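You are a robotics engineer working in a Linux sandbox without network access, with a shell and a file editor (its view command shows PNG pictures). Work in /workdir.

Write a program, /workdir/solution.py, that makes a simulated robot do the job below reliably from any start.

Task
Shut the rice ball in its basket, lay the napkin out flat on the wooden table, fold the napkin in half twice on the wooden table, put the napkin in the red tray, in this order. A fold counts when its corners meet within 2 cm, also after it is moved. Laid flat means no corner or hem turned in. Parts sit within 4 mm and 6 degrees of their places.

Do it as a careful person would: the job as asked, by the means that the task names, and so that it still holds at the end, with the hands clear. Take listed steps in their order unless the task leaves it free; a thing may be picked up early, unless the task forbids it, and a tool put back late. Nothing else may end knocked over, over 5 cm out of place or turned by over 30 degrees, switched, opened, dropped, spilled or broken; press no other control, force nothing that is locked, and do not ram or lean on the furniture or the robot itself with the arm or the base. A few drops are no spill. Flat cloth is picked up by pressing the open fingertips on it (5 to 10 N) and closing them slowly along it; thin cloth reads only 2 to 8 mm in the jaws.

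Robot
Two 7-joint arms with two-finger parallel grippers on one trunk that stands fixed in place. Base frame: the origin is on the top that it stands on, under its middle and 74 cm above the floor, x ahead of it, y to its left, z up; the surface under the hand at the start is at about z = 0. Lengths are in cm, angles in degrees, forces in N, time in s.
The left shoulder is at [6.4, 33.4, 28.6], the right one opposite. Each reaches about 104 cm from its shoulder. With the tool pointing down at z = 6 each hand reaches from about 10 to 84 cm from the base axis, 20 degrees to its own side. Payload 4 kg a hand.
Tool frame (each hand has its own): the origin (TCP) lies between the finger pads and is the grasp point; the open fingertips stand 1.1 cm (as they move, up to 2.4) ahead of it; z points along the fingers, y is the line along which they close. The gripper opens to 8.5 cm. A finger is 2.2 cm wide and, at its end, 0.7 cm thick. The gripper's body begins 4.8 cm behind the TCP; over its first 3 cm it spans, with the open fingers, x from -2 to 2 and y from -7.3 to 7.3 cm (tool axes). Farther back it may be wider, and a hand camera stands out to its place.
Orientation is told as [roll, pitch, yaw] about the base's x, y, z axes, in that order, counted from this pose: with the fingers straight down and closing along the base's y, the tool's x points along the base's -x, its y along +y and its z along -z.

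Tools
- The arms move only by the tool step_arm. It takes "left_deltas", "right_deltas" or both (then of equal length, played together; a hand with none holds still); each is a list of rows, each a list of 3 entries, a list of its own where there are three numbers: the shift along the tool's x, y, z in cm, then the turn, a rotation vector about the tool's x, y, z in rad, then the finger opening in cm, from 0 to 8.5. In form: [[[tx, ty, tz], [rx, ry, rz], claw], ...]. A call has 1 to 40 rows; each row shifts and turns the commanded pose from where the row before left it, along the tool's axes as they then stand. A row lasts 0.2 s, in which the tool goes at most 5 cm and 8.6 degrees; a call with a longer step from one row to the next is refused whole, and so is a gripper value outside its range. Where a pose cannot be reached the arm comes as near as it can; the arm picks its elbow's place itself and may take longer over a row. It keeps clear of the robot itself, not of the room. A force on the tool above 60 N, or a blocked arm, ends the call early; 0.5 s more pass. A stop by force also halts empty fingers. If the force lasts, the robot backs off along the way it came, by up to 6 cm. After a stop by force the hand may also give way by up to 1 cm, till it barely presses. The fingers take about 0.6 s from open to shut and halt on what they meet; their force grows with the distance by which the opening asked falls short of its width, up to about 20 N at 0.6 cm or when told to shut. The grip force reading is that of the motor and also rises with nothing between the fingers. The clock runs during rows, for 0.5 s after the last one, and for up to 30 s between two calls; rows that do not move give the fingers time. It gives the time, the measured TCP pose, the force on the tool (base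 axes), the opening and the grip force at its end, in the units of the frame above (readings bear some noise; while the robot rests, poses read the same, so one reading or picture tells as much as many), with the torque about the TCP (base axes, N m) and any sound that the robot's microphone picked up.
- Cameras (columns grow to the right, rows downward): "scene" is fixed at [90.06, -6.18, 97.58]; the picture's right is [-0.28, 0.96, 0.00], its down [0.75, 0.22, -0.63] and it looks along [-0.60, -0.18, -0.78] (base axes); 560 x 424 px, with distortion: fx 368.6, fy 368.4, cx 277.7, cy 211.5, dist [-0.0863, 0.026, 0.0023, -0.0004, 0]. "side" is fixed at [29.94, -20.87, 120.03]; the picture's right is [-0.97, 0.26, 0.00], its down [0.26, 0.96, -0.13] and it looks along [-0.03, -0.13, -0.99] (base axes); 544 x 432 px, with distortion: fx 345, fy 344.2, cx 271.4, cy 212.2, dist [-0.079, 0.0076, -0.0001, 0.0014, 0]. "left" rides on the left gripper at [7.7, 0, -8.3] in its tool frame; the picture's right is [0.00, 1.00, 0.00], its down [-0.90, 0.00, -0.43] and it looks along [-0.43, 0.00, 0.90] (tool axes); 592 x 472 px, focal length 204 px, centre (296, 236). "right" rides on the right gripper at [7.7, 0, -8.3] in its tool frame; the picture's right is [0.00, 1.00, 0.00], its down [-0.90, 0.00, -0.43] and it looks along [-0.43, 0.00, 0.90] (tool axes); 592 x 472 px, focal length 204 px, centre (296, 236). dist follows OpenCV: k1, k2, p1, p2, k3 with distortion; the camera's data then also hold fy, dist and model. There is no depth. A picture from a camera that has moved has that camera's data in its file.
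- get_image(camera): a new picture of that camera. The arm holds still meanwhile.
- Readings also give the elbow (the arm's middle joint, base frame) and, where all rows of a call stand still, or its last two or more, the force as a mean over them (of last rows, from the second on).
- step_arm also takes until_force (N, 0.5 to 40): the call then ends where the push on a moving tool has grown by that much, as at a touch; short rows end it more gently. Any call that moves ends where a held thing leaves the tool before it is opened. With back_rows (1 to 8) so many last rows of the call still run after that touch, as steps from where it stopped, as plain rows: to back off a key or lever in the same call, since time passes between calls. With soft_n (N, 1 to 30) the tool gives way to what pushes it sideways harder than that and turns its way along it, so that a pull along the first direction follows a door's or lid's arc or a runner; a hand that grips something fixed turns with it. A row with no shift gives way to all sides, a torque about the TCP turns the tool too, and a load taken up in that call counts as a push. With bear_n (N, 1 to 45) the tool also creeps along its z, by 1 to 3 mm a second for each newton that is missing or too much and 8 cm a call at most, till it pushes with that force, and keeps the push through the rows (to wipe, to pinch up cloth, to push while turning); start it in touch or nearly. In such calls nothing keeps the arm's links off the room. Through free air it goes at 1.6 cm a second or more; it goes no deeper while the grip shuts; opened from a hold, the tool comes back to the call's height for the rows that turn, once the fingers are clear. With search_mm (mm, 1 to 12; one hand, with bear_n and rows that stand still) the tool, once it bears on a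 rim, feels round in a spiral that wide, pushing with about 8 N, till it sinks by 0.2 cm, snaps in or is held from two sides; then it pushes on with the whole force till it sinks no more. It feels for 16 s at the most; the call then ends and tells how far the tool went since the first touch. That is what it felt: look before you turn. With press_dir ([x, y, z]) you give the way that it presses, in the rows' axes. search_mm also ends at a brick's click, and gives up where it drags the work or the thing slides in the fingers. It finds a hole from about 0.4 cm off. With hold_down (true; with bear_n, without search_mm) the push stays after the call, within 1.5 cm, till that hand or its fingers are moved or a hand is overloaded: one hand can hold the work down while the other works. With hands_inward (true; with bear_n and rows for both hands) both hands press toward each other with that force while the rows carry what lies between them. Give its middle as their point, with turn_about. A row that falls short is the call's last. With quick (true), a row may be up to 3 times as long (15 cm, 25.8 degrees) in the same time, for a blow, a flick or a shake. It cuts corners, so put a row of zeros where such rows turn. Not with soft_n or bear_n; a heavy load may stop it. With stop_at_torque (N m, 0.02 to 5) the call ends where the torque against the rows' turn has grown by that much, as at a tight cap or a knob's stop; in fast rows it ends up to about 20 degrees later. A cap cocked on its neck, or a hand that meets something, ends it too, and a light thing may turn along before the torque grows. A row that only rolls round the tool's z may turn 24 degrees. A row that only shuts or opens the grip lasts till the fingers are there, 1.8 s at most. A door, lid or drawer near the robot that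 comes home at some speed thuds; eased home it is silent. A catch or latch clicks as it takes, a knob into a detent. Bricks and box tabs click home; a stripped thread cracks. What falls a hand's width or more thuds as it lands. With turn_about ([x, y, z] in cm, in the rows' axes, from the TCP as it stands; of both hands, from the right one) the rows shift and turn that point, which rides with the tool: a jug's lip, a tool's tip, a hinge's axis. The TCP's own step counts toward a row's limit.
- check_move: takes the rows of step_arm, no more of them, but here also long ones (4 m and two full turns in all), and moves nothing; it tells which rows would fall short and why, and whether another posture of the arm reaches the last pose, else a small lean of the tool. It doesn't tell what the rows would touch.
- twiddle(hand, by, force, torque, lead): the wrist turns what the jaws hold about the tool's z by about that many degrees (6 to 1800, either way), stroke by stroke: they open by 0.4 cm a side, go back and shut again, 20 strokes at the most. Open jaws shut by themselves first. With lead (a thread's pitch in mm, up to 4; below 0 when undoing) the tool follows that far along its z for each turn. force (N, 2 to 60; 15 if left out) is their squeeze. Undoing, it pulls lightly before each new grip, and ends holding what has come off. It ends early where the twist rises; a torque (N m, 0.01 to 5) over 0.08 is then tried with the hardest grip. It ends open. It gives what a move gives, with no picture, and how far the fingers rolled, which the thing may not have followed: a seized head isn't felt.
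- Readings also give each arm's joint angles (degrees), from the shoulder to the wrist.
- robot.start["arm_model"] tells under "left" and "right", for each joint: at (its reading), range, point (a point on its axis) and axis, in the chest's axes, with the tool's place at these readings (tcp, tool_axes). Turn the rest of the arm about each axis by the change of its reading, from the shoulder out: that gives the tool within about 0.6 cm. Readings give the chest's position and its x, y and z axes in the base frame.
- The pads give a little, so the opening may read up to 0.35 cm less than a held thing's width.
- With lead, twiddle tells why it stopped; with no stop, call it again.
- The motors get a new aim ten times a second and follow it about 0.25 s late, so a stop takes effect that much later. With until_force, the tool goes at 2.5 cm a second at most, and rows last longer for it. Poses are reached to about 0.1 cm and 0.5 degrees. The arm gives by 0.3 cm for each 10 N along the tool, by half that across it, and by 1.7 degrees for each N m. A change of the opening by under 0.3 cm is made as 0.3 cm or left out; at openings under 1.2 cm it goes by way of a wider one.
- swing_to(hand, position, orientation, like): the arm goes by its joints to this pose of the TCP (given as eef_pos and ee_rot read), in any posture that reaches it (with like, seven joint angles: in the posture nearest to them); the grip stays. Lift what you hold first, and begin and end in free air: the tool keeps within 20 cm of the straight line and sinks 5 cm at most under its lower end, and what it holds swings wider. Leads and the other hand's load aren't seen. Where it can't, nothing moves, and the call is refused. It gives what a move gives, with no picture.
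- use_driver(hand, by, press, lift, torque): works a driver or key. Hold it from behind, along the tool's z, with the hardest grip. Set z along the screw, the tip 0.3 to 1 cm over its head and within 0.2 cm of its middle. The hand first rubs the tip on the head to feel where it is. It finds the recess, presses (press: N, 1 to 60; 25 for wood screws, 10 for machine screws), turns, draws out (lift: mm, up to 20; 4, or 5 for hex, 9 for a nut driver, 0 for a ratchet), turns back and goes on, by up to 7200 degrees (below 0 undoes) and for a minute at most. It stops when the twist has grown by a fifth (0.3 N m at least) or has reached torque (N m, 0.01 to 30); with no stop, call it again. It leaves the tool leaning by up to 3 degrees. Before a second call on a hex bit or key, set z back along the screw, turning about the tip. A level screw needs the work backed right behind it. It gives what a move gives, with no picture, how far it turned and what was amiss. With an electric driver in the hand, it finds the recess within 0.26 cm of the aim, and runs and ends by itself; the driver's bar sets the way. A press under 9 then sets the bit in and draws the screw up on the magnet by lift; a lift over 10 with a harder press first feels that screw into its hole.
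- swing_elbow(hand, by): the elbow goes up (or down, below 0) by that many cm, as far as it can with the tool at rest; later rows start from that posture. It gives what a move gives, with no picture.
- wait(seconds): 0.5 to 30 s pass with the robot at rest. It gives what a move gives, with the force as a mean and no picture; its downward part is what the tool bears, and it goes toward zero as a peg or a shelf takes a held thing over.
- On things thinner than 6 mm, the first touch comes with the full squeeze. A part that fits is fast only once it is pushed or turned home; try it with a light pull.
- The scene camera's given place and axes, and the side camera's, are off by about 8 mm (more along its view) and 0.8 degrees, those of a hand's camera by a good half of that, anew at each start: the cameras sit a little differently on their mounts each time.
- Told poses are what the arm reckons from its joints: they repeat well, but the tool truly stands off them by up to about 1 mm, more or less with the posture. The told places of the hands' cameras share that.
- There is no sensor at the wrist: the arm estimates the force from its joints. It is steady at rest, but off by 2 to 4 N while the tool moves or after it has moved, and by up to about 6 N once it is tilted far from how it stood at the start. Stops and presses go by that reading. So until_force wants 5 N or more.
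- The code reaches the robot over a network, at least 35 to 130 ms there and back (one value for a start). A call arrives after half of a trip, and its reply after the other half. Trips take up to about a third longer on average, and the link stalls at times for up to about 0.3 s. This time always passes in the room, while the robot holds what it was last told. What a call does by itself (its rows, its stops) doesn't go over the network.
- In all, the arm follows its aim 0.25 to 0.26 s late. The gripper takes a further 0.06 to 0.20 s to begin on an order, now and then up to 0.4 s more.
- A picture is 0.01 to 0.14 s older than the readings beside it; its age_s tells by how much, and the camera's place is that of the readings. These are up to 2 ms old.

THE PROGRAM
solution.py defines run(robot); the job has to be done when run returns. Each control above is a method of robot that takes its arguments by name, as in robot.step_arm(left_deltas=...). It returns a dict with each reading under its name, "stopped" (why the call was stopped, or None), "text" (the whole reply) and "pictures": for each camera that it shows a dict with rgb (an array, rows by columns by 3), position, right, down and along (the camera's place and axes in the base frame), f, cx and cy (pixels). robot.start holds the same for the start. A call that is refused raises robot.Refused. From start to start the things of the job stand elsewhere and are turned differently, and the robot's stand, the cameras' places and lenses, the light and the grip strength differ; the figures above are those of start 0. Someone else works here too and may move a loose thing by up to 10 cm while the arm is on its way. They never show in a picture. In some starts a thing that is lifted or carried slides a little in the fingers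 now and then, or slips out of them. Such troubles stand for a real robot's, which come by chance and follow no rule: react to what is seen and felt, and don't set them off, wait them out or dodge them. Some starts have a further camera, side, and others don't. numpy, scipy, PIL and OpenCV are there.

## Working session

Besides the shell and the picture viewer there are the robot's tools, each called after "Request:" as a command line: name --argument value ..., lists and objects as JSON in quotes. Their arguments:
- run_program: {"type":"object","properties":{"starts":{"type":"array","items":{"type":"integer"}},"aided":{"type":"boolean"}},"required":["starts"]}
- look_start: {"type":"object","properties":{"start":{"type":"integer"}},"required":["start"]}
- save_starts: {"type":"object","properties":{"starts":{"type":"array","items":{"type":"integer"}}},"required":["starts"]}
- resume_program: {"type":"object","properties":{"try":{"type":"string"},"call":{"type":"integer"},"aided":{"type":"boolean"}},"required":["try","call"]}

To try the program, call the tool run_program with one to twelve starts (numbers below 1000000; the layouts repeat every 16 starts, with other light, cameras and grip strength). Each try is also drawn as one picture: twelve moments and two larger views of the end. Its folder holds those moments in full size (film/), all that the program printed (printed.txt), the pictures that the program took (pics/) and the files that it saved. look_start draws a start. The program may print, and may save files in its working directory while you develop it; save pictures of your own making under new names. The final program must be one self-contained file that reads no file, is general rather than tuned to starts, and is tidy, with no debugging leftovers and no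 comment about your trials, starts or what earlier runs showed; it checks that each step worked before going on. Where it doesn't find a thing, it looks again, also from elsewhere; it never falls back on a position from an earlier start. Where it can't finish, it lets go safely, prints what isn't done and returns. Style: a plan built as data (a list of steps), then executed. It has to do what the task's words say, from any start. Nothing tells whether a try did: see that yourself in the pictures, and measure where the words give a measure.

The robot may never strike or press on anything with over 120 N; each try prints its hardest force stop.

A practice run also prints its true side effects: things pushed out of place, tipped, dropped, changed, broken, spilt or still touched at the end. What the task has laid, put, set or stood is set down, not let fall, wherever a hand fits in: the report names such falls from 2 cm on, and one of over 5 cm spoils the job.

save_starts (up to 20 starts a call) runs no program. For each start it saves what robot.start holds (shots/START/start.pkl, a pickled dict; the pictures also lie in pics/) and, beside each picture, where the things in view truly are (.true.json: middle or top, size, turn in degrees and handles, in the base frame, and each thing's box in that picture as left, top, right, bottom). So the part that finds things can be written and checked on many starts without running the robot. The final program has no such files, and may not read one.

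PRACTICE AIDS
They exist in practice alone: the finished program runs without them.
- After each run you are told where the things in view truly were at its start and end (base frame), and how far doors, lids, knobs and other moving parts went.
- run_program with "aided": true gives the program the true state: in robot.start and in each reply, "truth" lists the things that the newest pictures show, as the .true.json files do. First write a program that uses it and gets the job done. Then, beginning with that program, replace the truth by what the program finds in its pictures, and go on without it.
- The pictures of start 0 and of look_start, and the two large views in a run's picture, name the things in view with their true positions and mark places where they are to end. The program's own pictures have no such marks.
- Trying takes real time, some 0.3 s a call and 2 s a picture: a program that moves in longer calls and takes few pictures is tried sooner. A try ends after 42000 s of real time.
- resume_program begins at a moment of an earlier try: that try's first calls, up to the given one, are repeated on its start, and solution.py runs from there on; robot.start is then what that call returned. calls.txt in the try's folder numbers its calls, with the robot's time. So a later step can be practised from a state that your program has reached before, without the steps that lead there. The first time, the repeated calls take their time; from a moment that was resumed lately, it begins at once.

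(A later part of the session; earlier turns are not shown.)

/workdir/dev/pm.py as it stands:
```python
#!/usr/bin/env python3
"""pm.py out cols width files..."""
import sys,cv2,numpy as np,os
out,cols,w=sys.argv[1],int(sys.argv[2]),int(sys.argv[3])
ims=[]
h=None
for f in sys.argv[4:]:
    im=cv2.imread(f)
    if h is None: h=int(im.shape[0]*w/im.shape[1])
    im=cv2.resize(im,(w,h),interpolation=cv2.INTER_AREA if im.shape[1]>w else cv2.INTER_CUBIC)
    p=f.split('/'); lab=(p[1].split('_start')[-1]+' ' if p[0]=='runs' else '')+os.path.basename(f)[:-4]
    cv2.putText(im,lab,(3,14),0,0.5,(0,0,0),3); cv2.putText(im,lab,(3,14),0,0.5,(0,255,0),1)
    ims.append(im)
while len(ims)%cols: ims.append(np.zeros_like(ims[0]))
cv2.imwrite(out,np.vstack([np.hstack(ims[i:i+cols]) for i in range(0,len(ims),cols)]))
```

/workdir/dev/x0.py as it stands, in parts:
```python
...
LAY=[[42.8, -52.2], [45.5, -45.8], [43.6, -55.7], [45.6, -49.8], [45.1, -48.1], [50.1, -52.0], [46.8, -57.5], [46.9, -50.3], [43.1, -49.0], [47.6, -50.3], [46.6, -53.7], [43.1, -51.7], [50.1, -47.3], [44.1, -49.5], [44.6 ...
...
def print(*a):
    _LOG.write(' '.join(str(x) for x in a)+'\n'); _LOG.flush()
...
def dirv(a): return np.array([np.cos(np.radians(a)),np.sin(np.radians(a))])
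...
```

```bash
cd /workdir; grep -h real runs/005_*/log.txt | tr '\n' ' '; echo; cat > dev/lg.sh <<'E'
#!/bin/bash
sed 's/ J \[[^]]*\] stop: None \[\]//; s/ J \[[^]]*\]//; s/; the commanded pose.*//; s/ F \[[^]]*\]//' $1/log.txt | cut -c1-${2:-170}
E
chmod +x dev/lg.sh; for s in 0 1 3 5 6 7 8 10; do echo "== $s"; dev/lg.sh runs/005_start$s | grep 'stop\|^turn' | head -5; done; dev/lg.sh runs/005_start0 | tail -n +9 | grep -v '^[AD] \|^ *$' | cut -c1-140
dev/pm.py v/a.png 6 320 $(for k in s1 s2 s3; do for s in 0 1 3 5 7 10; do echo runs/005_start$s/$k.png; done; done)
```

```text
real 398.00967836380005 real 459.63415598869324 real 377.70857667922974 real 384.49008536338806 real 392.8805067539215 real 495.0744514465332 
== 0
turn -48.47670681563778 span 26.305782977710617
== 1
turn -46.72583149434052 span 25.59176268239997
== 3
turn -50.767603873426744 span 21.98923019591023
t=79.8 left [22.02, 0.82, 11.96] [-0.2, 0.1, 95.8] gap 0.32 11.1 stop: stopped in row 6 (left hand): the arm was blocked (arm near the other arm)
t=79.8 right [40.74, -15.57, 11.98] [0.4, -0.4, -22.8] gap 0.0 31.9 stop: stopped in row 6 (left hand): the arm was blocked (arm near the other arm)
t=81.0 left [21.94, 0.82, 12.31] [-0.1, 0.1, 94.9] gap 0.32 11.2 stop: stopped in row 2 (left hand): the arm was blocked (arm near the other arm)
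t=81.0 right [40.33, -15.79, 12.31] [0.4, -0.4, -23.8] gap 0.0 32.1 stop: stopped in row 2 (left hand): the arm was blocked (arm near the other arm)
== 5
turn -52.78328457407963 span 24.635601126711574
== 6
== 7
turn -41.97627073319742 span 22.882709089961626
== 8
== 10
turn -37.642013758142106 span 33.003278539083745
  NAP {'top_z': 5.9, 'own_corners': [[19.8, -67.7, 0.1], [25.5, -76.9, 1.8], [16.2, -82.4, 0.1], [0.8, -65.4, 0.2]], 'lies_open': 0.35}
t=15.2 right [9.23, -65.8, 2.97] [0.1, 0.3, 9.7] gap 5.0 0.1
t=16.6 right [9.22, -65.81, 2.66] [0.1, 0.3, 9.7] gap 5.04 0.1
t=24.5 right [9.27, -65.97, 2.55] [0.1, 0.0, 9.7] gap 0.32 3.3
t=31.5 right [32.2, -7.67, 47.69] [0.1, 0.1, 10.1] gap 0.2 19.8
  NAP {'top_z': 46.5, 'own_corners': [[32.2, -6.4, 25.9], [40.9, -2.4, 8.2], [26.6, -4.3, 13.5], [31.8, -5.7, 38.7]], 'lies_open': 0.14}
t=35.7 right [33.17, -30.0, 17.01] [0.1, -0.4, 10.0] gap 0.2 19.7
  NAP {'top_z': 15.9, 'own_corners': [[31.5, -19.7, 0.8], [40.7, -3.9, 0.2], [26.8, -10.9, 0.1], [33.8, -27.2, 8.4]], 'lies_open': 0.27}
t=37.9 left [33.36, -0.04, 20.6] [0.1, 8.2, -0.3] gap 5.0 0.1
  NAP {'top_z': 15.9, 'own_corners': [[31.5, -19.7, 0.8], [40.7, -3.9, 0.2], [26.8, -10.9, 0.1], [33.8, -27.4, 8.4]], 'lies_open': 0.27}
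t=42.1 left [39.06, -7.42, 3.03] [0.1, 0.1, 100.8] gap 5.0 0.1
t=43.5 left [39.1, -7.46, 2.26] [0.1, 0.2, 100.8] gap 5.04 0.0
t=50.7 left [39.19, -7.48, 2.7] [0.1, 0.1, 100.7] gap 0.32 19.8
t=54.5 left [46.98, 0.09, 35.82] [0.2, -0.2, 100.8] gap 0.32 19.7
t=54.5 right [47.01, -31.03, 35.93] [-0.1, 0.0, 10.0] gap 0.2 19.3
  NAP {'top_z': 35.2, 'own_corners': [[43.1, -17.2, 19.6], [47.4, 1.9, 31.7], [50.5, -15.3, 6.8], [47.1, -26.7, 29.1]], 'lies_open': 0.16}
t=58.4 left [23.02, -0.07, 4.87] [-0.2, 0.2, 100.7] gap 0.32 19.7
t=58.4 right [23.53, -30.81, 6.31] [0.0, 15.4, 9.7] gap 0.2 20.3
  NAP {'top_z': 5.4, 'own_corners': [[32.5, -18.5, 0.1], [23.5, 1.7, 0.8], [47.2, -17.8, 0.6], [22.5, -25.6, 2.3]], 'lies_open': 0.45}
t=59.8 right [23.56, -30.81, 6.32] [0.0, 15.4, 9.7] gap 5.0 0.1
t=61.6 right [25.55, -30.84, 16.31] [0.0, 15.3, 9.7] gap 5.0 0.0
t=63.6 right [39.48, -19.96, 24.68] [-0.1, 8.1, 0.2] gap 5.0 0.1
  NAP {'top_z': 5.0, 'own_corners': [[32.5, -18.4, 0.1], [23.5, 1.7, 0.8], [47.2, -17.8, 0.6], [21.4, -25.2, 1.6]], 'lies_open': 0.46}
t=65.9 right [42.75, -17.54, 3.06] [0.3, 0.0, -2.7] gap 5.0 0.0
t=67.3 right [42.75, -17.52, 2.77] [0.3, 0.0, -2.8] gap 5.0 0.0
t=70.7 right [42.81, -17.48, 2.53] [0.1, -0.2, -2.6] gap 0.16 20.3
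turn -48.47670681563778 span 26.305782977710617
t=72.9 left [23.55, -0.3, 18.21] [-0.1, -0.3, 92.9] gap 0.32 19.8
t=72.9 right [39.32, -19.32, 18.83] [-0.1, 0.2, -11.2] gap 0.16 19.7
  NAP {'top_z': 17.6, 'own_corners': [[30.5, -7.3, 0.1], [24.1, 1.4, 14.0], [43.0, -20.3, 14.5], [24.0, -20.1, 0.9]], 'lies_open': 0.27}
t=77.6 left [32.11, -1.45, 16.19] [0.0, 0.3, 52.6] gap 0.32 19.8
t=77.6 right [31.72, -26.46, 16.73] [0.3, 0.0, -51.2] gap 0.16 19.7
  NAP {'top_z': 15.4, 'own_corners': [[26.9, -2.5, 0.1], [33.5, -0.5, 11.8], [32.9, -30.1, 12.4], [21.2, -23.5, 0.1]], 'lies_open': 0.42}
t=79.7 left [32.08, -1.46, 16.31] [0.0, 0.3, 52.6] gap 5.0 0.0
t=79.7 right [31.71, -26.45, 16.73] [0.3, 0.0, -51.2] gap 5.04 0.1
t=82.8 left [36.05, 21.98, 24.97] [-0.1, 0.0, -0.1] gap 5.04 0.0
t=82.8 right [40.05, -19.94, 24.93] [-0.1, -0.2, 0.3] gap 5.04 0.0
t=84.2 right [37.43, -13.99, 28.74] [0.0, 8.1, 0.0] gap 5.04 0.0
  NAP {'top_z': 4.4, 'own_corners': [[27.3, -1.9, 0.1], [40.9, 0.5, 0.1], [34.8, -29.2, 1.4], [21.2, -23.5, 0.1]], 'lies_open': 0.55}
real 398.00967836380005
```

View /workdir/v/a.png

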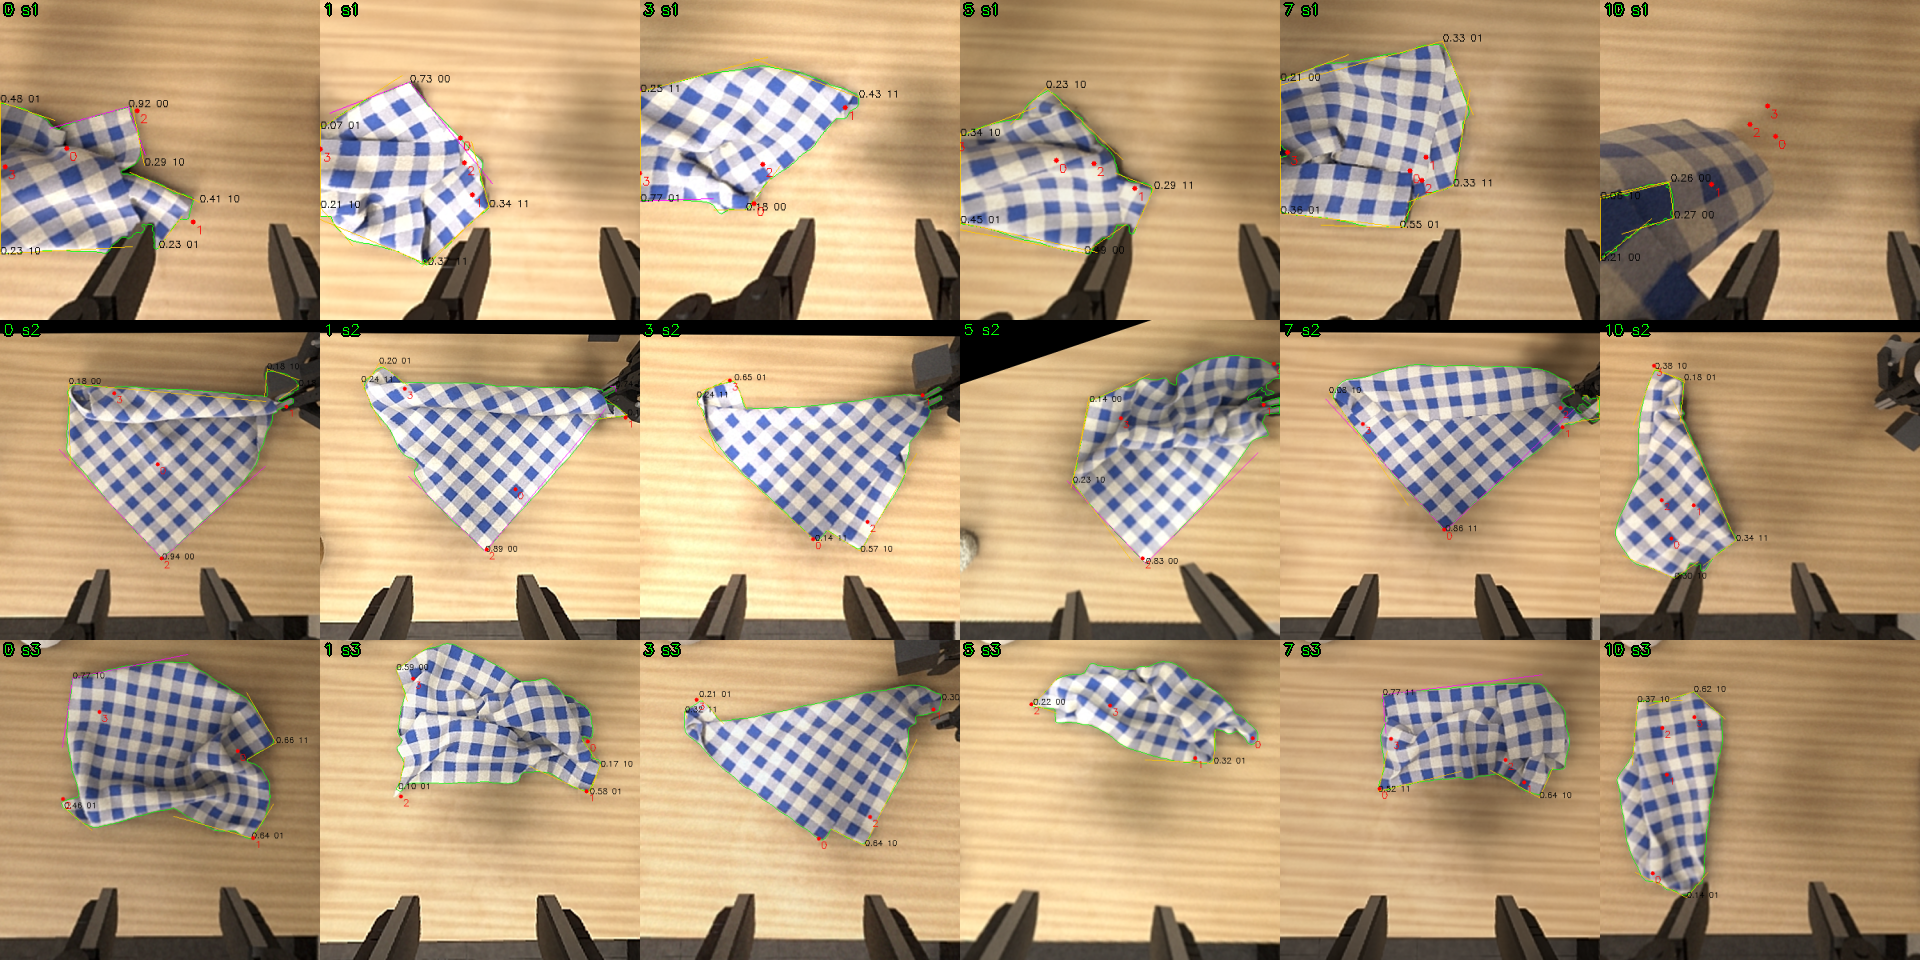

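```bash
cd /workdir
sed -n '22,40p' runs/005_start0/calls.txt; tail -c 1500 runs/005_start0/log.txt | grep -o 'J \[[^]]*\]' | head -4; grep 't=72.9\|t=77.6\|t=31.5' runs/005_start0/log.txt | cut -c1-200; ls runs/005_start0/pics | grep scene.png; dev/pm.py v/a.png 3 560 $(ls runs/005_start0/pics/*scene.png | tail -3)
```

```text
22 50.8 s get_image
23 54.5 s step_arm
24 54.6 s get_image
25 58.4 s step_arm
26 59.8 s step_arm
27 61.6 s step_arm
28 63.6 s step_arm
29 63.7 s get_image
30 65.9 s step_arm
31 67.3 s step_arm
32 70.7 s step_arm
33 70.9 s get_image
34 72.9 s step_arm
35 73.0 s get_image
36 77.6 s step_arm
37 79.7 s step_arm
38 82.8 s step_arm
39 84.2 s step_arm
40 84.2 s get_image
J [58.0, 25.8, 7.7, 102.2, -4.6, 52.2, 79.2]
J [-107.2, -52.3, -71.1, 128.5, -49.9, 79.7, -172.7]
J [58.0, 25.7, 7.7, 102.1, -4.6, 52.4, 79.1]
J [-107.2, -52.3, -71.1, 128.5, -49.9, 79.7, -172.7]
t=31.5 right [32.2, -7.67, 47.69] [0.1, 0.1, 10.1] F [-1.1, 0.9, -0.9] gap 0.2 19.8 J [-88.5, -30.7, -78.4, 64.6, -34.4, 117.6, -175.6] stop: None []
t=72.9 left [23.55, -0.3, 18.21] [-0.1, -0.3, 92.9] F [-1.4, 0.3, -0.2] gap 0.32 19.8 J [82.4, 18.8, 26.2, 110.8, -10.0, 52.9, 35.7] stop: None []
t=72.9 right [39.32, -19.32, 18.83] [-0.1, 0.2, -11.2] F [0.2, 0.7, 0.1] gap 0.16 19.7 J [-106.6, -41.7, -93.0, 110.8, -44.0, 72.8, -162.5] stop: None []
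t=77.6 left [32.11, -1.45, 16.19] [0.0, 0.3, 52.6] F [-0.7, -0.4, 1.2] gap 0.32 19.8 J [58.0, 25.8, 7.7, 102.2, -4.6, 52.2, 79.2] stop: None []
t=77.6 right [31.72, -26.46, 16.73] [0.3, 0.0, -51.2] F [-0.8, 0.8, 1.7] gap 0.16 19.7 J [-107.2, -52.3, -71.1, 128.5, -49.9, 79.7, -172.7] stop: None []
000_scene.png
024_scene.png
032_scene.png
046_scene.png
```

View /workdir/v/a.png

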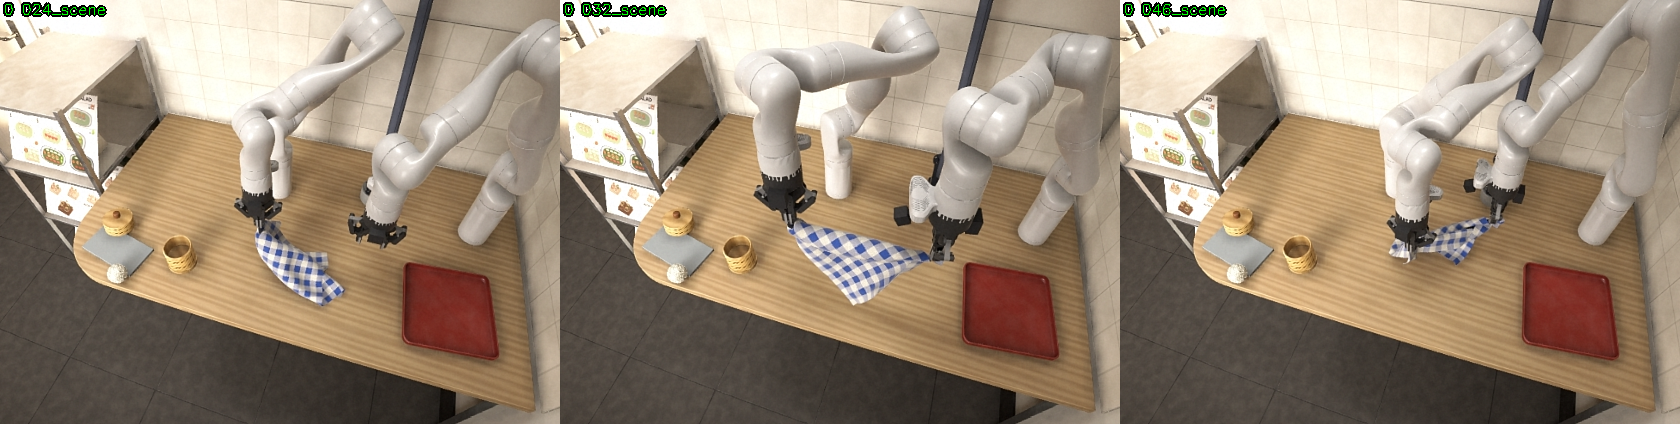

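```bash
cd /workdir
mkdir -p src; cat > src/10_geometry.py <<'E'
from collections import namedtuple

import cv2
import numpy as np
from scipy.ndimage import gaussian_filter1d
from scipy.optimize import least_squares
from scipy.spatial.transform import Rotation

# ---------------------------------------------------------------- geometry

HANDS = ("left", "right")
TOOL_DOWN = np.diag([-1.0, 1.0, -1.0])
CAMERA_ON_TOOL = np.array([7.7, 0.0, -8.3])
WRIST_TO_TCP = 31.0
SHUT_TIP = 2.45          # how far the shut fingertips stand ahead of the TCP
FINGER_WIDTH = 2.2


class Failed(Exception):
    """A step cannot be finished."""


def unit(v):
    v = np.asarray(v, float)
    return v / (np.linalg.norm(v) + 1e-12)


def dist(a, b):
    return float(np.linalg.norm(np.asarray(a, float) - np.asarray(b, float)))


def heading(v):
    return float(np.degrees(np.arctan2(v[1], v[0])))


def toward(degrees):
    return np.array([np.cos(np.radians(degrees)), np.sin(np.radians(degrees))])


def left_of(v):
    return np.array([-v[1], v[0]])


def cross(a, b):
    return a[..., 0] * b[..., 1] - a[..., 1] * b[..., 0]


def wrap(angle, period=360.0):
    return (angle + period / 2) % period - period / 2


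class Pose(namedtuple("Pose", "p yaw lean")):
    """TCP place, heading, and the fingers' lean as a level vector in degrees."""

    @property
    def axes(self):
        tip = Rotation.from_rotvec([self.lean[1], -self.lean[0], 0.0], degrees=True)
        return (tip * Rotation.from_euler("z", self.yaw, degrees=True)).as_matrix() @ TOOL_DOWN

    @property
    def camera(self):
        return self.p + self.axes @ CAMERA_ON_TOOL

    @property
    def tips(self):
        return self.p + self.axes[:, 2] * SHUT_TIP

    def shifted(self, xy=(0.0, 0.0), z=0.0):
        return self._replace(p=self.p + np.r_[xy, z])

    def at_height(self, z):
        return self._replace(p=np.r_[self.p[:2], z])


def pose(xy, z, yaw, lean=(0.0, 0.0)):
    return Pose(np.r_[np.asarray(xy, float)[:2], z], float(yaw), np.asarray(lean, float))


def tip_pose(xy, height, yaw, lean=(0.0, 0.0)):
    """The pose that has the shut fingertips over xy, that high above the table."""
    at = pose(xy, height, yaw, lean)
    edge = FINGER_WIDTH / 2 * abs(at.axes[2, 0])
    return at._replace(p=at.p - at.axes[:, 2] * SHUT_TIP + [0.0, 0.0, edge])
E
cat > src/20_rig.py <<'E'


# ---------------------------------------------------------------- the arms

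class Arm:
    """Kinematics of one arm, from the model that the robot reports."""

    def __init__(self, start, hand):
        model = start["arm_model"][hand]
        origin, frame = np.array(start["chest position"]), np.array(start["chest axes"])
        self.zero = np.array(model["at"], float)
        self.points = origin + np.array(model["point"]) @ frame
        self.axes = np.array([unit(a) for a in np.array(model["axis"]) @ frame])
        self.tcp = origin + np.array(model["tcp"]) @ frame
        self.tool = (np.array(model["tool_axes"]) @ frame).T
        self.base = self.points[0, :2]
        self.shoulder = np.r_[self.base, self.points[1, 2]]

    def forward(self, joints):
        turn, shift = np.eye(3), np.zeros(3)
        steps = Rotation.from_rotvec(self.axes * (joints - self.zero)[:, None], degrees=True)
        for step, point in zip(steps.as_matrix(), self.points):
            shift = shift + turn @ (point - step @ point)
            turn = turn @ step
        return turn @ self.tcp + shift, turn @ self.tool

    def bearing(self, p):
        return heading(np.asarray(p)[:2] - self.base)

    def unwind(self, at):
        """The same pose, its heading counted within the range of the last joint."""
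        bearing = self.bearing(at.p - at.axes[:, 2] * WRIST_TO_TCP)
        return at._replace(yaw=bearing + (at.yaw - bearing) % 360.0)

    def wrist_room(self, at):
        """Degrees left before the last joint's stop; the heading is taken as it is counted."""
        bearing = self.bearing(at.p - at.axes[:, 2] * WRIST_TO_TCP)
        return 175.0 - abs(at.yaw - bearing - 180.0)

    def stretch(self, at):
        return dist(at.p - at.axes[:, 2] * WRIST_TO_TCP, self.shoulder)

    def upright_posture(self, at):
        """Joint angles for a pose with the elbow straight above the line to the hand."""
        at = self.unwind(at)
        sense = self.axes[0, 2]
        bearing = self.bearing(at.p)
        guess = [sense * bearing, 25.0, 95.0, 0.0, 60.0, sense * (at.yaw - bearing - 180.0)]
        goal = at.axes

        def miss(free):
            p, axes = self.forward(np.insert(free, 2, 0.0))
            return np.r_[p - at.p, 20.0 * Rotation.from_matrix(axes @ goal.T).as_rotvec()]

        return np.insert(least_squares(miss, guess, max_nfev=30).x, 2, 0.0)


class Rig:
    """Moves the hands through poses in the base frame and keeps the last readings."""

    def __init__(self, robot):
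        self.robot = robot
        self.state = robot.start
        self.arms = {h: Arm(robot.start, h) for h in HANDS}
        self.asked = {h: min(8.5, self.gap(h)) if self.gap(h) > 1.0 else 0.0 for h in HANDS}

    def gap(self, hand):
        return self.state[hand + "_finger_gap"]

    def force(self, hand):
        return np.array(self.state.get(hand + "_mean force", self.state[hand + "_force"]))

    def pose(self, hand):
        turn = Rotation.from_euler("xyz", self.state[hand + "_ee_rot"], degrees=True)
        down = turn.apply([0.0, 0.0, -1.0])
        lean = unit(down[:2]) * np.degrees(np.arccos(np.clip(-down[2], -1.0, 1.0)))
        level = Rotation.from_rotvec([lean[1], -lean[0], 0.0], degrees=True).inv() * turn
        at = Pose(np.array(self.state[hand + "_eef_pos"], float), heading(level.apply([1, 0, 0])), lean)
        arm = self.arms[hand]
        counted = arm.bearing(at.p) + 180.0 + arm.axes[0, 2] * self.state[hand + "_joint angles"][6]
        return at._replace(yaw=counted + wrap(at.yaw - counted))

    def picture(self, camera):
        return self.robot.get_image(camera=camera)["pictures"][camera]

    def wait(self, seconds):
        self.state = self.robot.wait(seconds=seconds)

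    def play(self, rows, **options):
        """Runs rows for one or both hands; tells whether they ran without a stop."""
        count = len(next(iter(rows.values())))
        for i in range(0, count, 40):
            part = {h + "_deltas": r[i:i + 40] for h, r in rows.items()}
            self.state = self.robot.step_arm(**part, **options)
            if self.state["stopped"]:
                return False
        return True

    def fingers(self, hands, gaps, **options):
        """Steps the fingers through the given openings with the hands at rest."""
        for hand in hands:
            self.asked[hand] = float(gaps[-1])
        rows = [[[0.0] * 3, [0.0] * 3, float(g)] for g in gaps]
        return self.play({h: rows for h in hands}, **options)

    def rows(self, ways, speed):
        """Rows along waypoints, in step for all hands given and eased at both ends."""
        knots = {h: np.array([np.r_[w.p, w.yaw, w.lean] for w in [self.pose(h)] + list(way)])
                 for h, way in ways.items()}
        legs = 1e-3
        for k in knots.values():
            d = np.diff(k, axis=0)
            shift = np.linalg.norm(d[:, :3], axis=1) / speed
            turn = np.linalg.norm(d[:, 3:], axis=1) / 8.0
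            legs = np.maximum(legs, np.maximum(shift, turn))
        marks = np.r_[0.0, np.cumsum(legs)]
        count = 1
        while True:
            pace = np.minimum(np.minimum(np.arange(count), np.arange(count)[::-1]) + 1, 3) / 3.0
            if pace.sum() >= marks[-1]:
                break
            count += 1
        along = np.r_[0.0, np.cumsum(pace)] / pace.sum() * marks[-1]
        rows = {}
        for hand, k in knots.items():
            line = np.array([np.interp(along, marks, column) for column in k.T]).T
            poses = [Pose(v[:3], v[3], v[4:]) for v in line]
            rows[hand] = [[(a.axes.T @ (b.p - a.p)).tolist(),
                           Rotation.from_matrix(a.axes.T @ b.axes).as_rotvec().tolist(),
                           self.asked[hand]] for a, b in zip(poses, poses[1:])]
        return rows

    def arrived(self, hand, goal):
        now = self.pose(hand)
        return dist(now.p, goal.p) < 1.0 and np.trace(now.axes.T @ goal.axes) > 2.99

    def sweep(self, ways, speed=4.0, gap=None, **options):
        """Moves through waypoints (speed in cm a row); tells whether the hands arrived."""
        if gap is not None:
            self.asked.update({h: float(gap) for h in ways})
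        self.play(self.rows(ways, speed), **options)
        return all(self.arrived(h, way[-1]) for h, way in ways.items())

    def go(self, hand, *way, **options):
        return self.sweep({hand: way}, **options)

    def travel(self, hand, goal, gap=None, over=14.0):
        """Takes an empty hand to a pose through free air, with its elbow upright."""
        arm, now = self.arms[hand], self.pose(hand)
        goal = arm.unwind(goal)
        top = goal.at_height(max(goal.p[2], over))
        way = [now.at_height(over)] if now.p[2] < over - 1.0 else []
        joints = self.state[hand + "_joint angles"]
        if abs(top.yaw - now.yaw) > 70.0 or abs(joints[2]) > 30.0:
            if way:
                self.go(hand, *way)
            way = []
            turn = Rotation.from_matrix(top.axes @ TOOL_DOWN).as_euler("xyz", degrees=True)
            try:
                self.state = self.robot.swing_to(hand=hand, position=top.p.tolist(), orientation=turn.tolist(),
                                                 like=arm.upright_posture(top).tolist())
            except self.robot.Refused:
                pass
        return self.go(hand, *way, top, goal, speed=4.8, gap=gap)
E
cat > dev/hooks.py <<'E'


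# ---- dev overlay
import time as _time, json as _json, builtins as _b
_LOG=open('log.txt','a')
def log(*a):
    _LOG.write(' '.join(str(np.round(x,1).tolist()) if isinstance(x,np.ndarray) else ('%.2f'%x if isinstance(x,float) else str(x)) for x in a)+'\n'); _LOG.flush()
TRUTH={}
class Spy:
    def __init__(s,r):
        s.r=r; s.Refused=r.Refused; s.start=r.start; s.n=0; s.t0=_time.time(); s.keep(r.start)
    def keep(s,o):
        for x in o.get('truth') or []: TRUTH[x['name']]=x
    def __getattr__(s,name):
        f=getattr(s.r,name)
        def call(**kw):
            s.n+=1
            try: o=f(**kw)
            except s.Refused as e:
                log('#%d'%s.n,name,'REFUSED',str(e)[:200]); raise
            s.keep(o)
            if name=='get_image':
                p=o['pictures'][kw['camera']]
                cv2.imwrite('p%03d_%s.png'%(s.n,kw['camera']),p['rgb'][...,::-1])
                _json.dump({'cam':{k:(v.tolist() if isinstance(v,np.ndarray) else v) for k,v in p.items() if k!='rgb'},'truth':TRUTH,'state':{k:v for k,v in getattr(s,'last',s.start).items() if k.startswith(('left_','right_'))}},open('p%03d_%s.json'%(s.n,kw['camera']),'w'))
                log('#%d'%s.n,'pic',kw['camera'])
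            elif name!='check_move':
                s.last=o
                hs=[h for h in HANDS if h+'_deltas' in kw or kw.get('hand')==h]
                extra=[l for l in o['text'].split('\n') if not l.startswith(('left_','right_','chest','time_s','left joints','right joints'))]
                log('#%d t=%.1f %s'%(s.n,o['time_s'],name[:5]),*['%s %s %s g%.2f/%.0f Fz%.0f j3=%.0f j7=%.0f'%(h[0].upper(),np.round(o[h+'_eef_pos'],1).tolist(),np.round(o[h+'_ee_rot']).astype(int).tolist(),o[h+'_finger_gap'],o[h+'_grasp_force'],o[h+'_force'][2],o[h+'_joint angles'][2],o[h+'_joint angles'][6]) for h in hs],'!! '+' / '.join(extra)[:260] if extra else '')
            return o
        return call
def nap(tag=''):
    n=TRUTH.get('napkin')
    if n: log('   NAP',tag,n['own_corners'],n['lies_open'],'top',n['top_z'])
def own(): return np.array(TRUTH['napkin']['own_corners'],float)
E
grep '^LAY' dev/x0.py >> dev/hooks.py; cat >> dev/hooks.py <<'E'
def layout():
    return int(np.argmin(np.linalg.norm(np.array(LAY)-TRUTH['rice basket']['centre'][:2],axis=1)))
E
cat > dev/e5.py <<'E'
def run(robot):
    robot=Spy(robot); rig=Rig(robot)
    def probe(tag,ways):
        rows=rig.rows(ways,1.0)
        t=robot.check_move(**{h+'_deltas':r[:40] for h,r in rows.items()})['text']; log(tag,len(next(iter(rows.values()))),t[:60]+' ... '+t[t.find('(')-1:][:130] if '(' in t else t)
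    rig.travel('right',pose([40,-36],15,180),gap=0)
    for yl,yr in [(180,180),(90,270),(270,90),(225,135),(135,225),(45,315)]:
        rig.travel('left',pose([40,4],15,yl),gap=5); rig.travel('right',pose([40,-36],15,yr),gap=5)
        L,R=rig.pose('left'),rig.pose('right')
        probe('side by side %d %d (span 40, 1 cm each per row)'%(yl,yr),{'left':[L.shifted([0,-18])],'right':[R.shifted([0,18])]})
    for yl,yr in [(0,180),(90,90),(90,270)]:
        rig.travel('right',pose([56,-25],15,yr),gap=5); rig.travel('left',pose([24,-10],15,yl),gap=5); rig.travel('right',pose([56,-10],15,yr),gap=5)
        L,R=rig.pose('left'),rig.pose('right')
        probe('in line %d %d (span 32)'%(yl,yr),{'left':[L.shifted([14,0])],'right':[R.shifted([-14,0])]})
    rig.travel('left',pose([36,15],25,90)); rig.travel('right',pose([36,-25],25,180))
    robot.get_image(camera='scene')
    rig.travel('right',pose([15,-70],25,100)); rig.travel('right',pose([30,-50],50,130));rig.travel('right',pose([33,0],50,180))
    log('real',_time.time()-robot.t0)
E
cat src/10* src/20* dev/hooks.py dev/e5.py > solution.py
python3 - <<'E'
import pickle,numpy as np
exec(open('src/10_geometry.py').read()); exec(open('src/20_rig.py').read())
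d=pickle.load(open('shots/0/start.pkl','rb'))
class Rb: start=d
rig=Rig(Rb)
for h in HANDS:
    a=rig.arms[h]; p=rig.pose(h); print(p, a.forward(np.array(d[h+'_joint angles'])), a.upright_posture(p).round(), d[h+'_joint angles'])
    print(a.upright_posture(pose([40,-15],10,200,[10,5])).round())
print(pose([0,0],0,30,[20,0]).axes[:,2])
E
```

```text
Pose(p=array([45.87, -3.44, 36.79]), yaw=np.float64(0.0), lean=array([0., 0.])) (array([45.85798014, -3.38557722, 36.74366771]), array([[-9.99999963e-01, -8.70470044e-04, -4.53708862e-04],
       [-8.70565051e-04,  9.99999498e-01,  6.05420081e-04],
       [ 4.53141761e-04,  6.05994640e-04, -1.00000014e+00]])) [ 42.  33.   0.  50.  -0.  97. 138.] [46.0, 32.7, 8.3, 50.6, -4.5, 97.0, 140.4]
[ 60.  48.   0.  73.  13.  59. -87.]
Pose(p=array([ 20.64, -78.15,  27.62]), yaw=np.float64(0.0), lean=array([0., 0.])) (array([ 20.69625338, -78.16213091,  27.60767677]), array([[-9.99999696e-01,  3.38141509e-04,  7.57575889e-04],
       [ 3.37398654e-04,  9.99999529e-01, -1.16509420e-03],
       [-7.57969283e-04, -1.16483827e-03, -9.99999299e-01]])) [ -72.   24.    0.   81.   -0.   74. -108.] [-57.1, 24.7, 23.1, 82.1, -9.8, 75.1, -99.2]
[ 28.  23.   0. 126.   1.  20.  -9.]
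[ 0.34202014  0.         -0.93969262]
```

Request:
run_program --starts '[0]'

```text
start 0: the program ran to its end; ended at 143 s after 53 calls; force stops 0; side effects: none; picture: runs/006_start0/film.png
truly, at the start (base frame, cm): rice basket middle [42.8, -52.2, 4.0], turned 108.0 degrees; sticky rice ball middle [53.8, -67.6, 2.8], turned 100.0 degrees; woven lid middle [36.8, -77.9, 3.7], turned -43.0 degrees; napkin middle [16.2, -72.6, 1.8], its own corners [[19.8, -67.7, 0.1], [25.5, -76.9, 1.8], [16.2, -82.4, 0.1], [0.8, -65.4, 0.2]], 35% lying open; wooden table top [16.5, -22.5, 0.0], turned -90.0 degrees; rice tray top [35.7, 5.5, 0.4], turned 95.0 degrees; rice board middle [45.1, -74.0, 0.5], turned 78.0 degrees; red tray middle [35.7, 5.5, 1.0], turned 95.0 degrees
truly, at the end (base frame, cm): rice basket middle [42.8, -52.2, 4.0], turned 108.0 degrees; sticky rice ball middle [53.8, -67.6, 2.8], turned 100.0 degrees; woven lid middle [36.8, -77.9, 3.7], turned -43.0 degrees; napkin middle [16.2, -72.6, 1.8], its own corners [[19.8, -67.7, 0.1], [25.5, -76.9, 1.8], [16.2, -82.4, 0.1], [0.8, -65.4, 0.2]], 35% lying open; wooden table top [16.5, -22.5, 0.0], turned -90.0 degrees; rice tray top [35.7, 5.5, 0.4], turned 95.0 degrees; red tray middle [35.7, 5.5, 1.0], turned 95.0 degrees
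```

```bash
cd /workdir; r=$(ls -d runs/* | tail -1); grep -v 'step_ [LR] [^!]*$' $r/log.txt | cut -c1-230; tail -4 $r/log.txt; head -3 $r/log.txt
```

```text
#1 t=6.0 swing R [40.0, -36.0, 15.0] [0, 0, -180] g8.52/0 Fz2 j3=0 j7=5 
#3 t=17.2 swing L [40.0, 4.0, 15.0] [0, 0, 180] g8.52/0 Fz1 j3=2 j7=-39 
side by side 180 180 (span 40, 1 cm each per row) 20 left hand would fall short: row 16 (row 16: the arm would me ...  (row 16: the arm would meet the other arm; short by 0.4 cm and 0.0 degrees; another posture of the arm reaches 
#7 t=25.1 swing L [40.0, 4.0, 15.0] [0, 0, 90] g5.04/0 Fz1 j3=1 j7=50 
#9 t=31.2 swing R [40.0, -36.0, 15.0] [0, 0, -90] g5.04/0 Fz1 j3=-2 j7=94 
side by side 90 270 (span 40, 1 cm each per row) 20 left hand would fall short: row 16 (row 16: the arm would me ...  (row 16: the arm would meet the other arm; short by 0.5 cm and 0.0 degrees; another posture of the arm reaches t
#12 t=41.9 swing L [40.0, 4.0, 15.0] [0, 0, -90] g5.04/0 Fz-0 j3=2 j7=-129 
#14 t=52.4 swing R [40.0, -36.0, 15.0] [0, 0, 90] g5.04/0 Fz1 j3=2 j7=-83 
side by side 270 90 (span 40, 1 cm each per row) 20 left hand would fall short: row 16 (row 16: the arm would me ...  (row 16: the arm would meet the other arm; short by 0.5 cm and 0.0 degrees; another posture of the arm reaches t
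side by side 225 135 (span 40, 1 cm each per row) 20 left hand would fall short: row 16 (row 16: the arm would me ...  (row 16: the arm would meet the other arm; short by 0.6 cm and 0.0 degrees; another posture of the arm reaches 
#20 t=63.3 swing L [40.0, 4.0, 15.0] [0, 0, 135] g5.04/0 Fz1 j3=0 j7=5 
#22 t=69.6 swing R [40.0, -36.0, 15.0] [0, 0, -135] g5.04/0 Fz2 j3=-1 j7=50 
side by side 135 225 (span 40, 1 cm each per row) 20 every row is in reach
#25 t=75.9 swing L [40.0, 4.0, 15.0] [0, 0, 45] g5.04/0 Fz0 j3=-2 j7=94 
#27 t=82.0 swing R [40.0, -36.0, 15.0] [0, 0, -45] g5.04/0 Fz2 j3=-3 j7=139 
side by side 45 315 (span 40, 1 cm each per row) 20 left hand would fall short: row 16 (row 16: the arm would me ...  (row 16: the arm would meet the other arm; short by 0.4 cm and 0.0 degrees; another posture of the arm reaches t
#30 t=91.1 swing R [56.0, -25.0, 15.0] [0, 0, -180] g5.04/0 Fz3 j3=1 j7=-9 
in line 0 180 (span 32) 17 left hand would fall short: row 13 (row 13: the arm would me ...  (row 13: the arm would meet the other arm; short by 0.6 cm and 0.0 degrees; another posture of the arm reaches the last pose)
#35 t=100.4 swing R [56.0, -25.0, 15.0] [0, 0, 90] g5.04/0 Fz2 j3=2 j7=-98 
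#37 t=106.1 swing L [24.0, -10.0, 15.0] [0, 0, 90] g5.04/0 Fz1 j3=-1 j7=22 
in line 90 90 (span 32) 16 every row is in reach
#41 t=119.3 swing R [56.0, -25.0, 15.0] [0, 0, -90] g5.04/0 Fz2 j3=-2 j7=80 
in line 90 270 (span 32) 16 left hand would fall short: row 12 (row 12: the arm would me ...  (row 12: the arm would meet the other arm; short by 0.4 cm and 0.0 degrees; another posture of the arm reaches the last pose)
#47 t=130.2 swing R [36.0, -25.0, 25.0] [0, 0, -180] g5.04/0 Fz2 j3=4 j7=-14 
#49 pic scene
#50 t=135.8 swing R [15.0, -70.0, 25.0] [0, 0, 100] g5.04/0 Fz1 j3=4 j7=-2 
real 124.19
#51 t=136.6 step_ R [15.0, -70.0, 25.0] [0, 0, 100] g5.04/0 Fz1 j3=4 j7=-3 
#52 t=139.2 step_ R [30.0, -49.9, 50.0] [0, 0, 130] g5.04/0 Fz0 j3=-14 j7=-14 
#53 t=142.6 step_ R [33.2, -0.0, 49.8] [0, 0, 180] g5.04/0 Fz2 j3=-59 j7=-68 
real 124.19
#1 t=6.0 swing R [40.0, -36.0, 15.0] [0, 0, -180] g8.52/0 Fz2 j3=0 j7=5 
#2 t=7.3 step_ R [40.0, -36.0, 15.0] [0, 0, 180] g0.00/16 Fz2 j3=0 j7=5 
#3 t=17.2 swing L [40.0, 4.0, 15.0] [0, 0, 180] g8.52/0 Fz1 j3=2 j7=-39 
```

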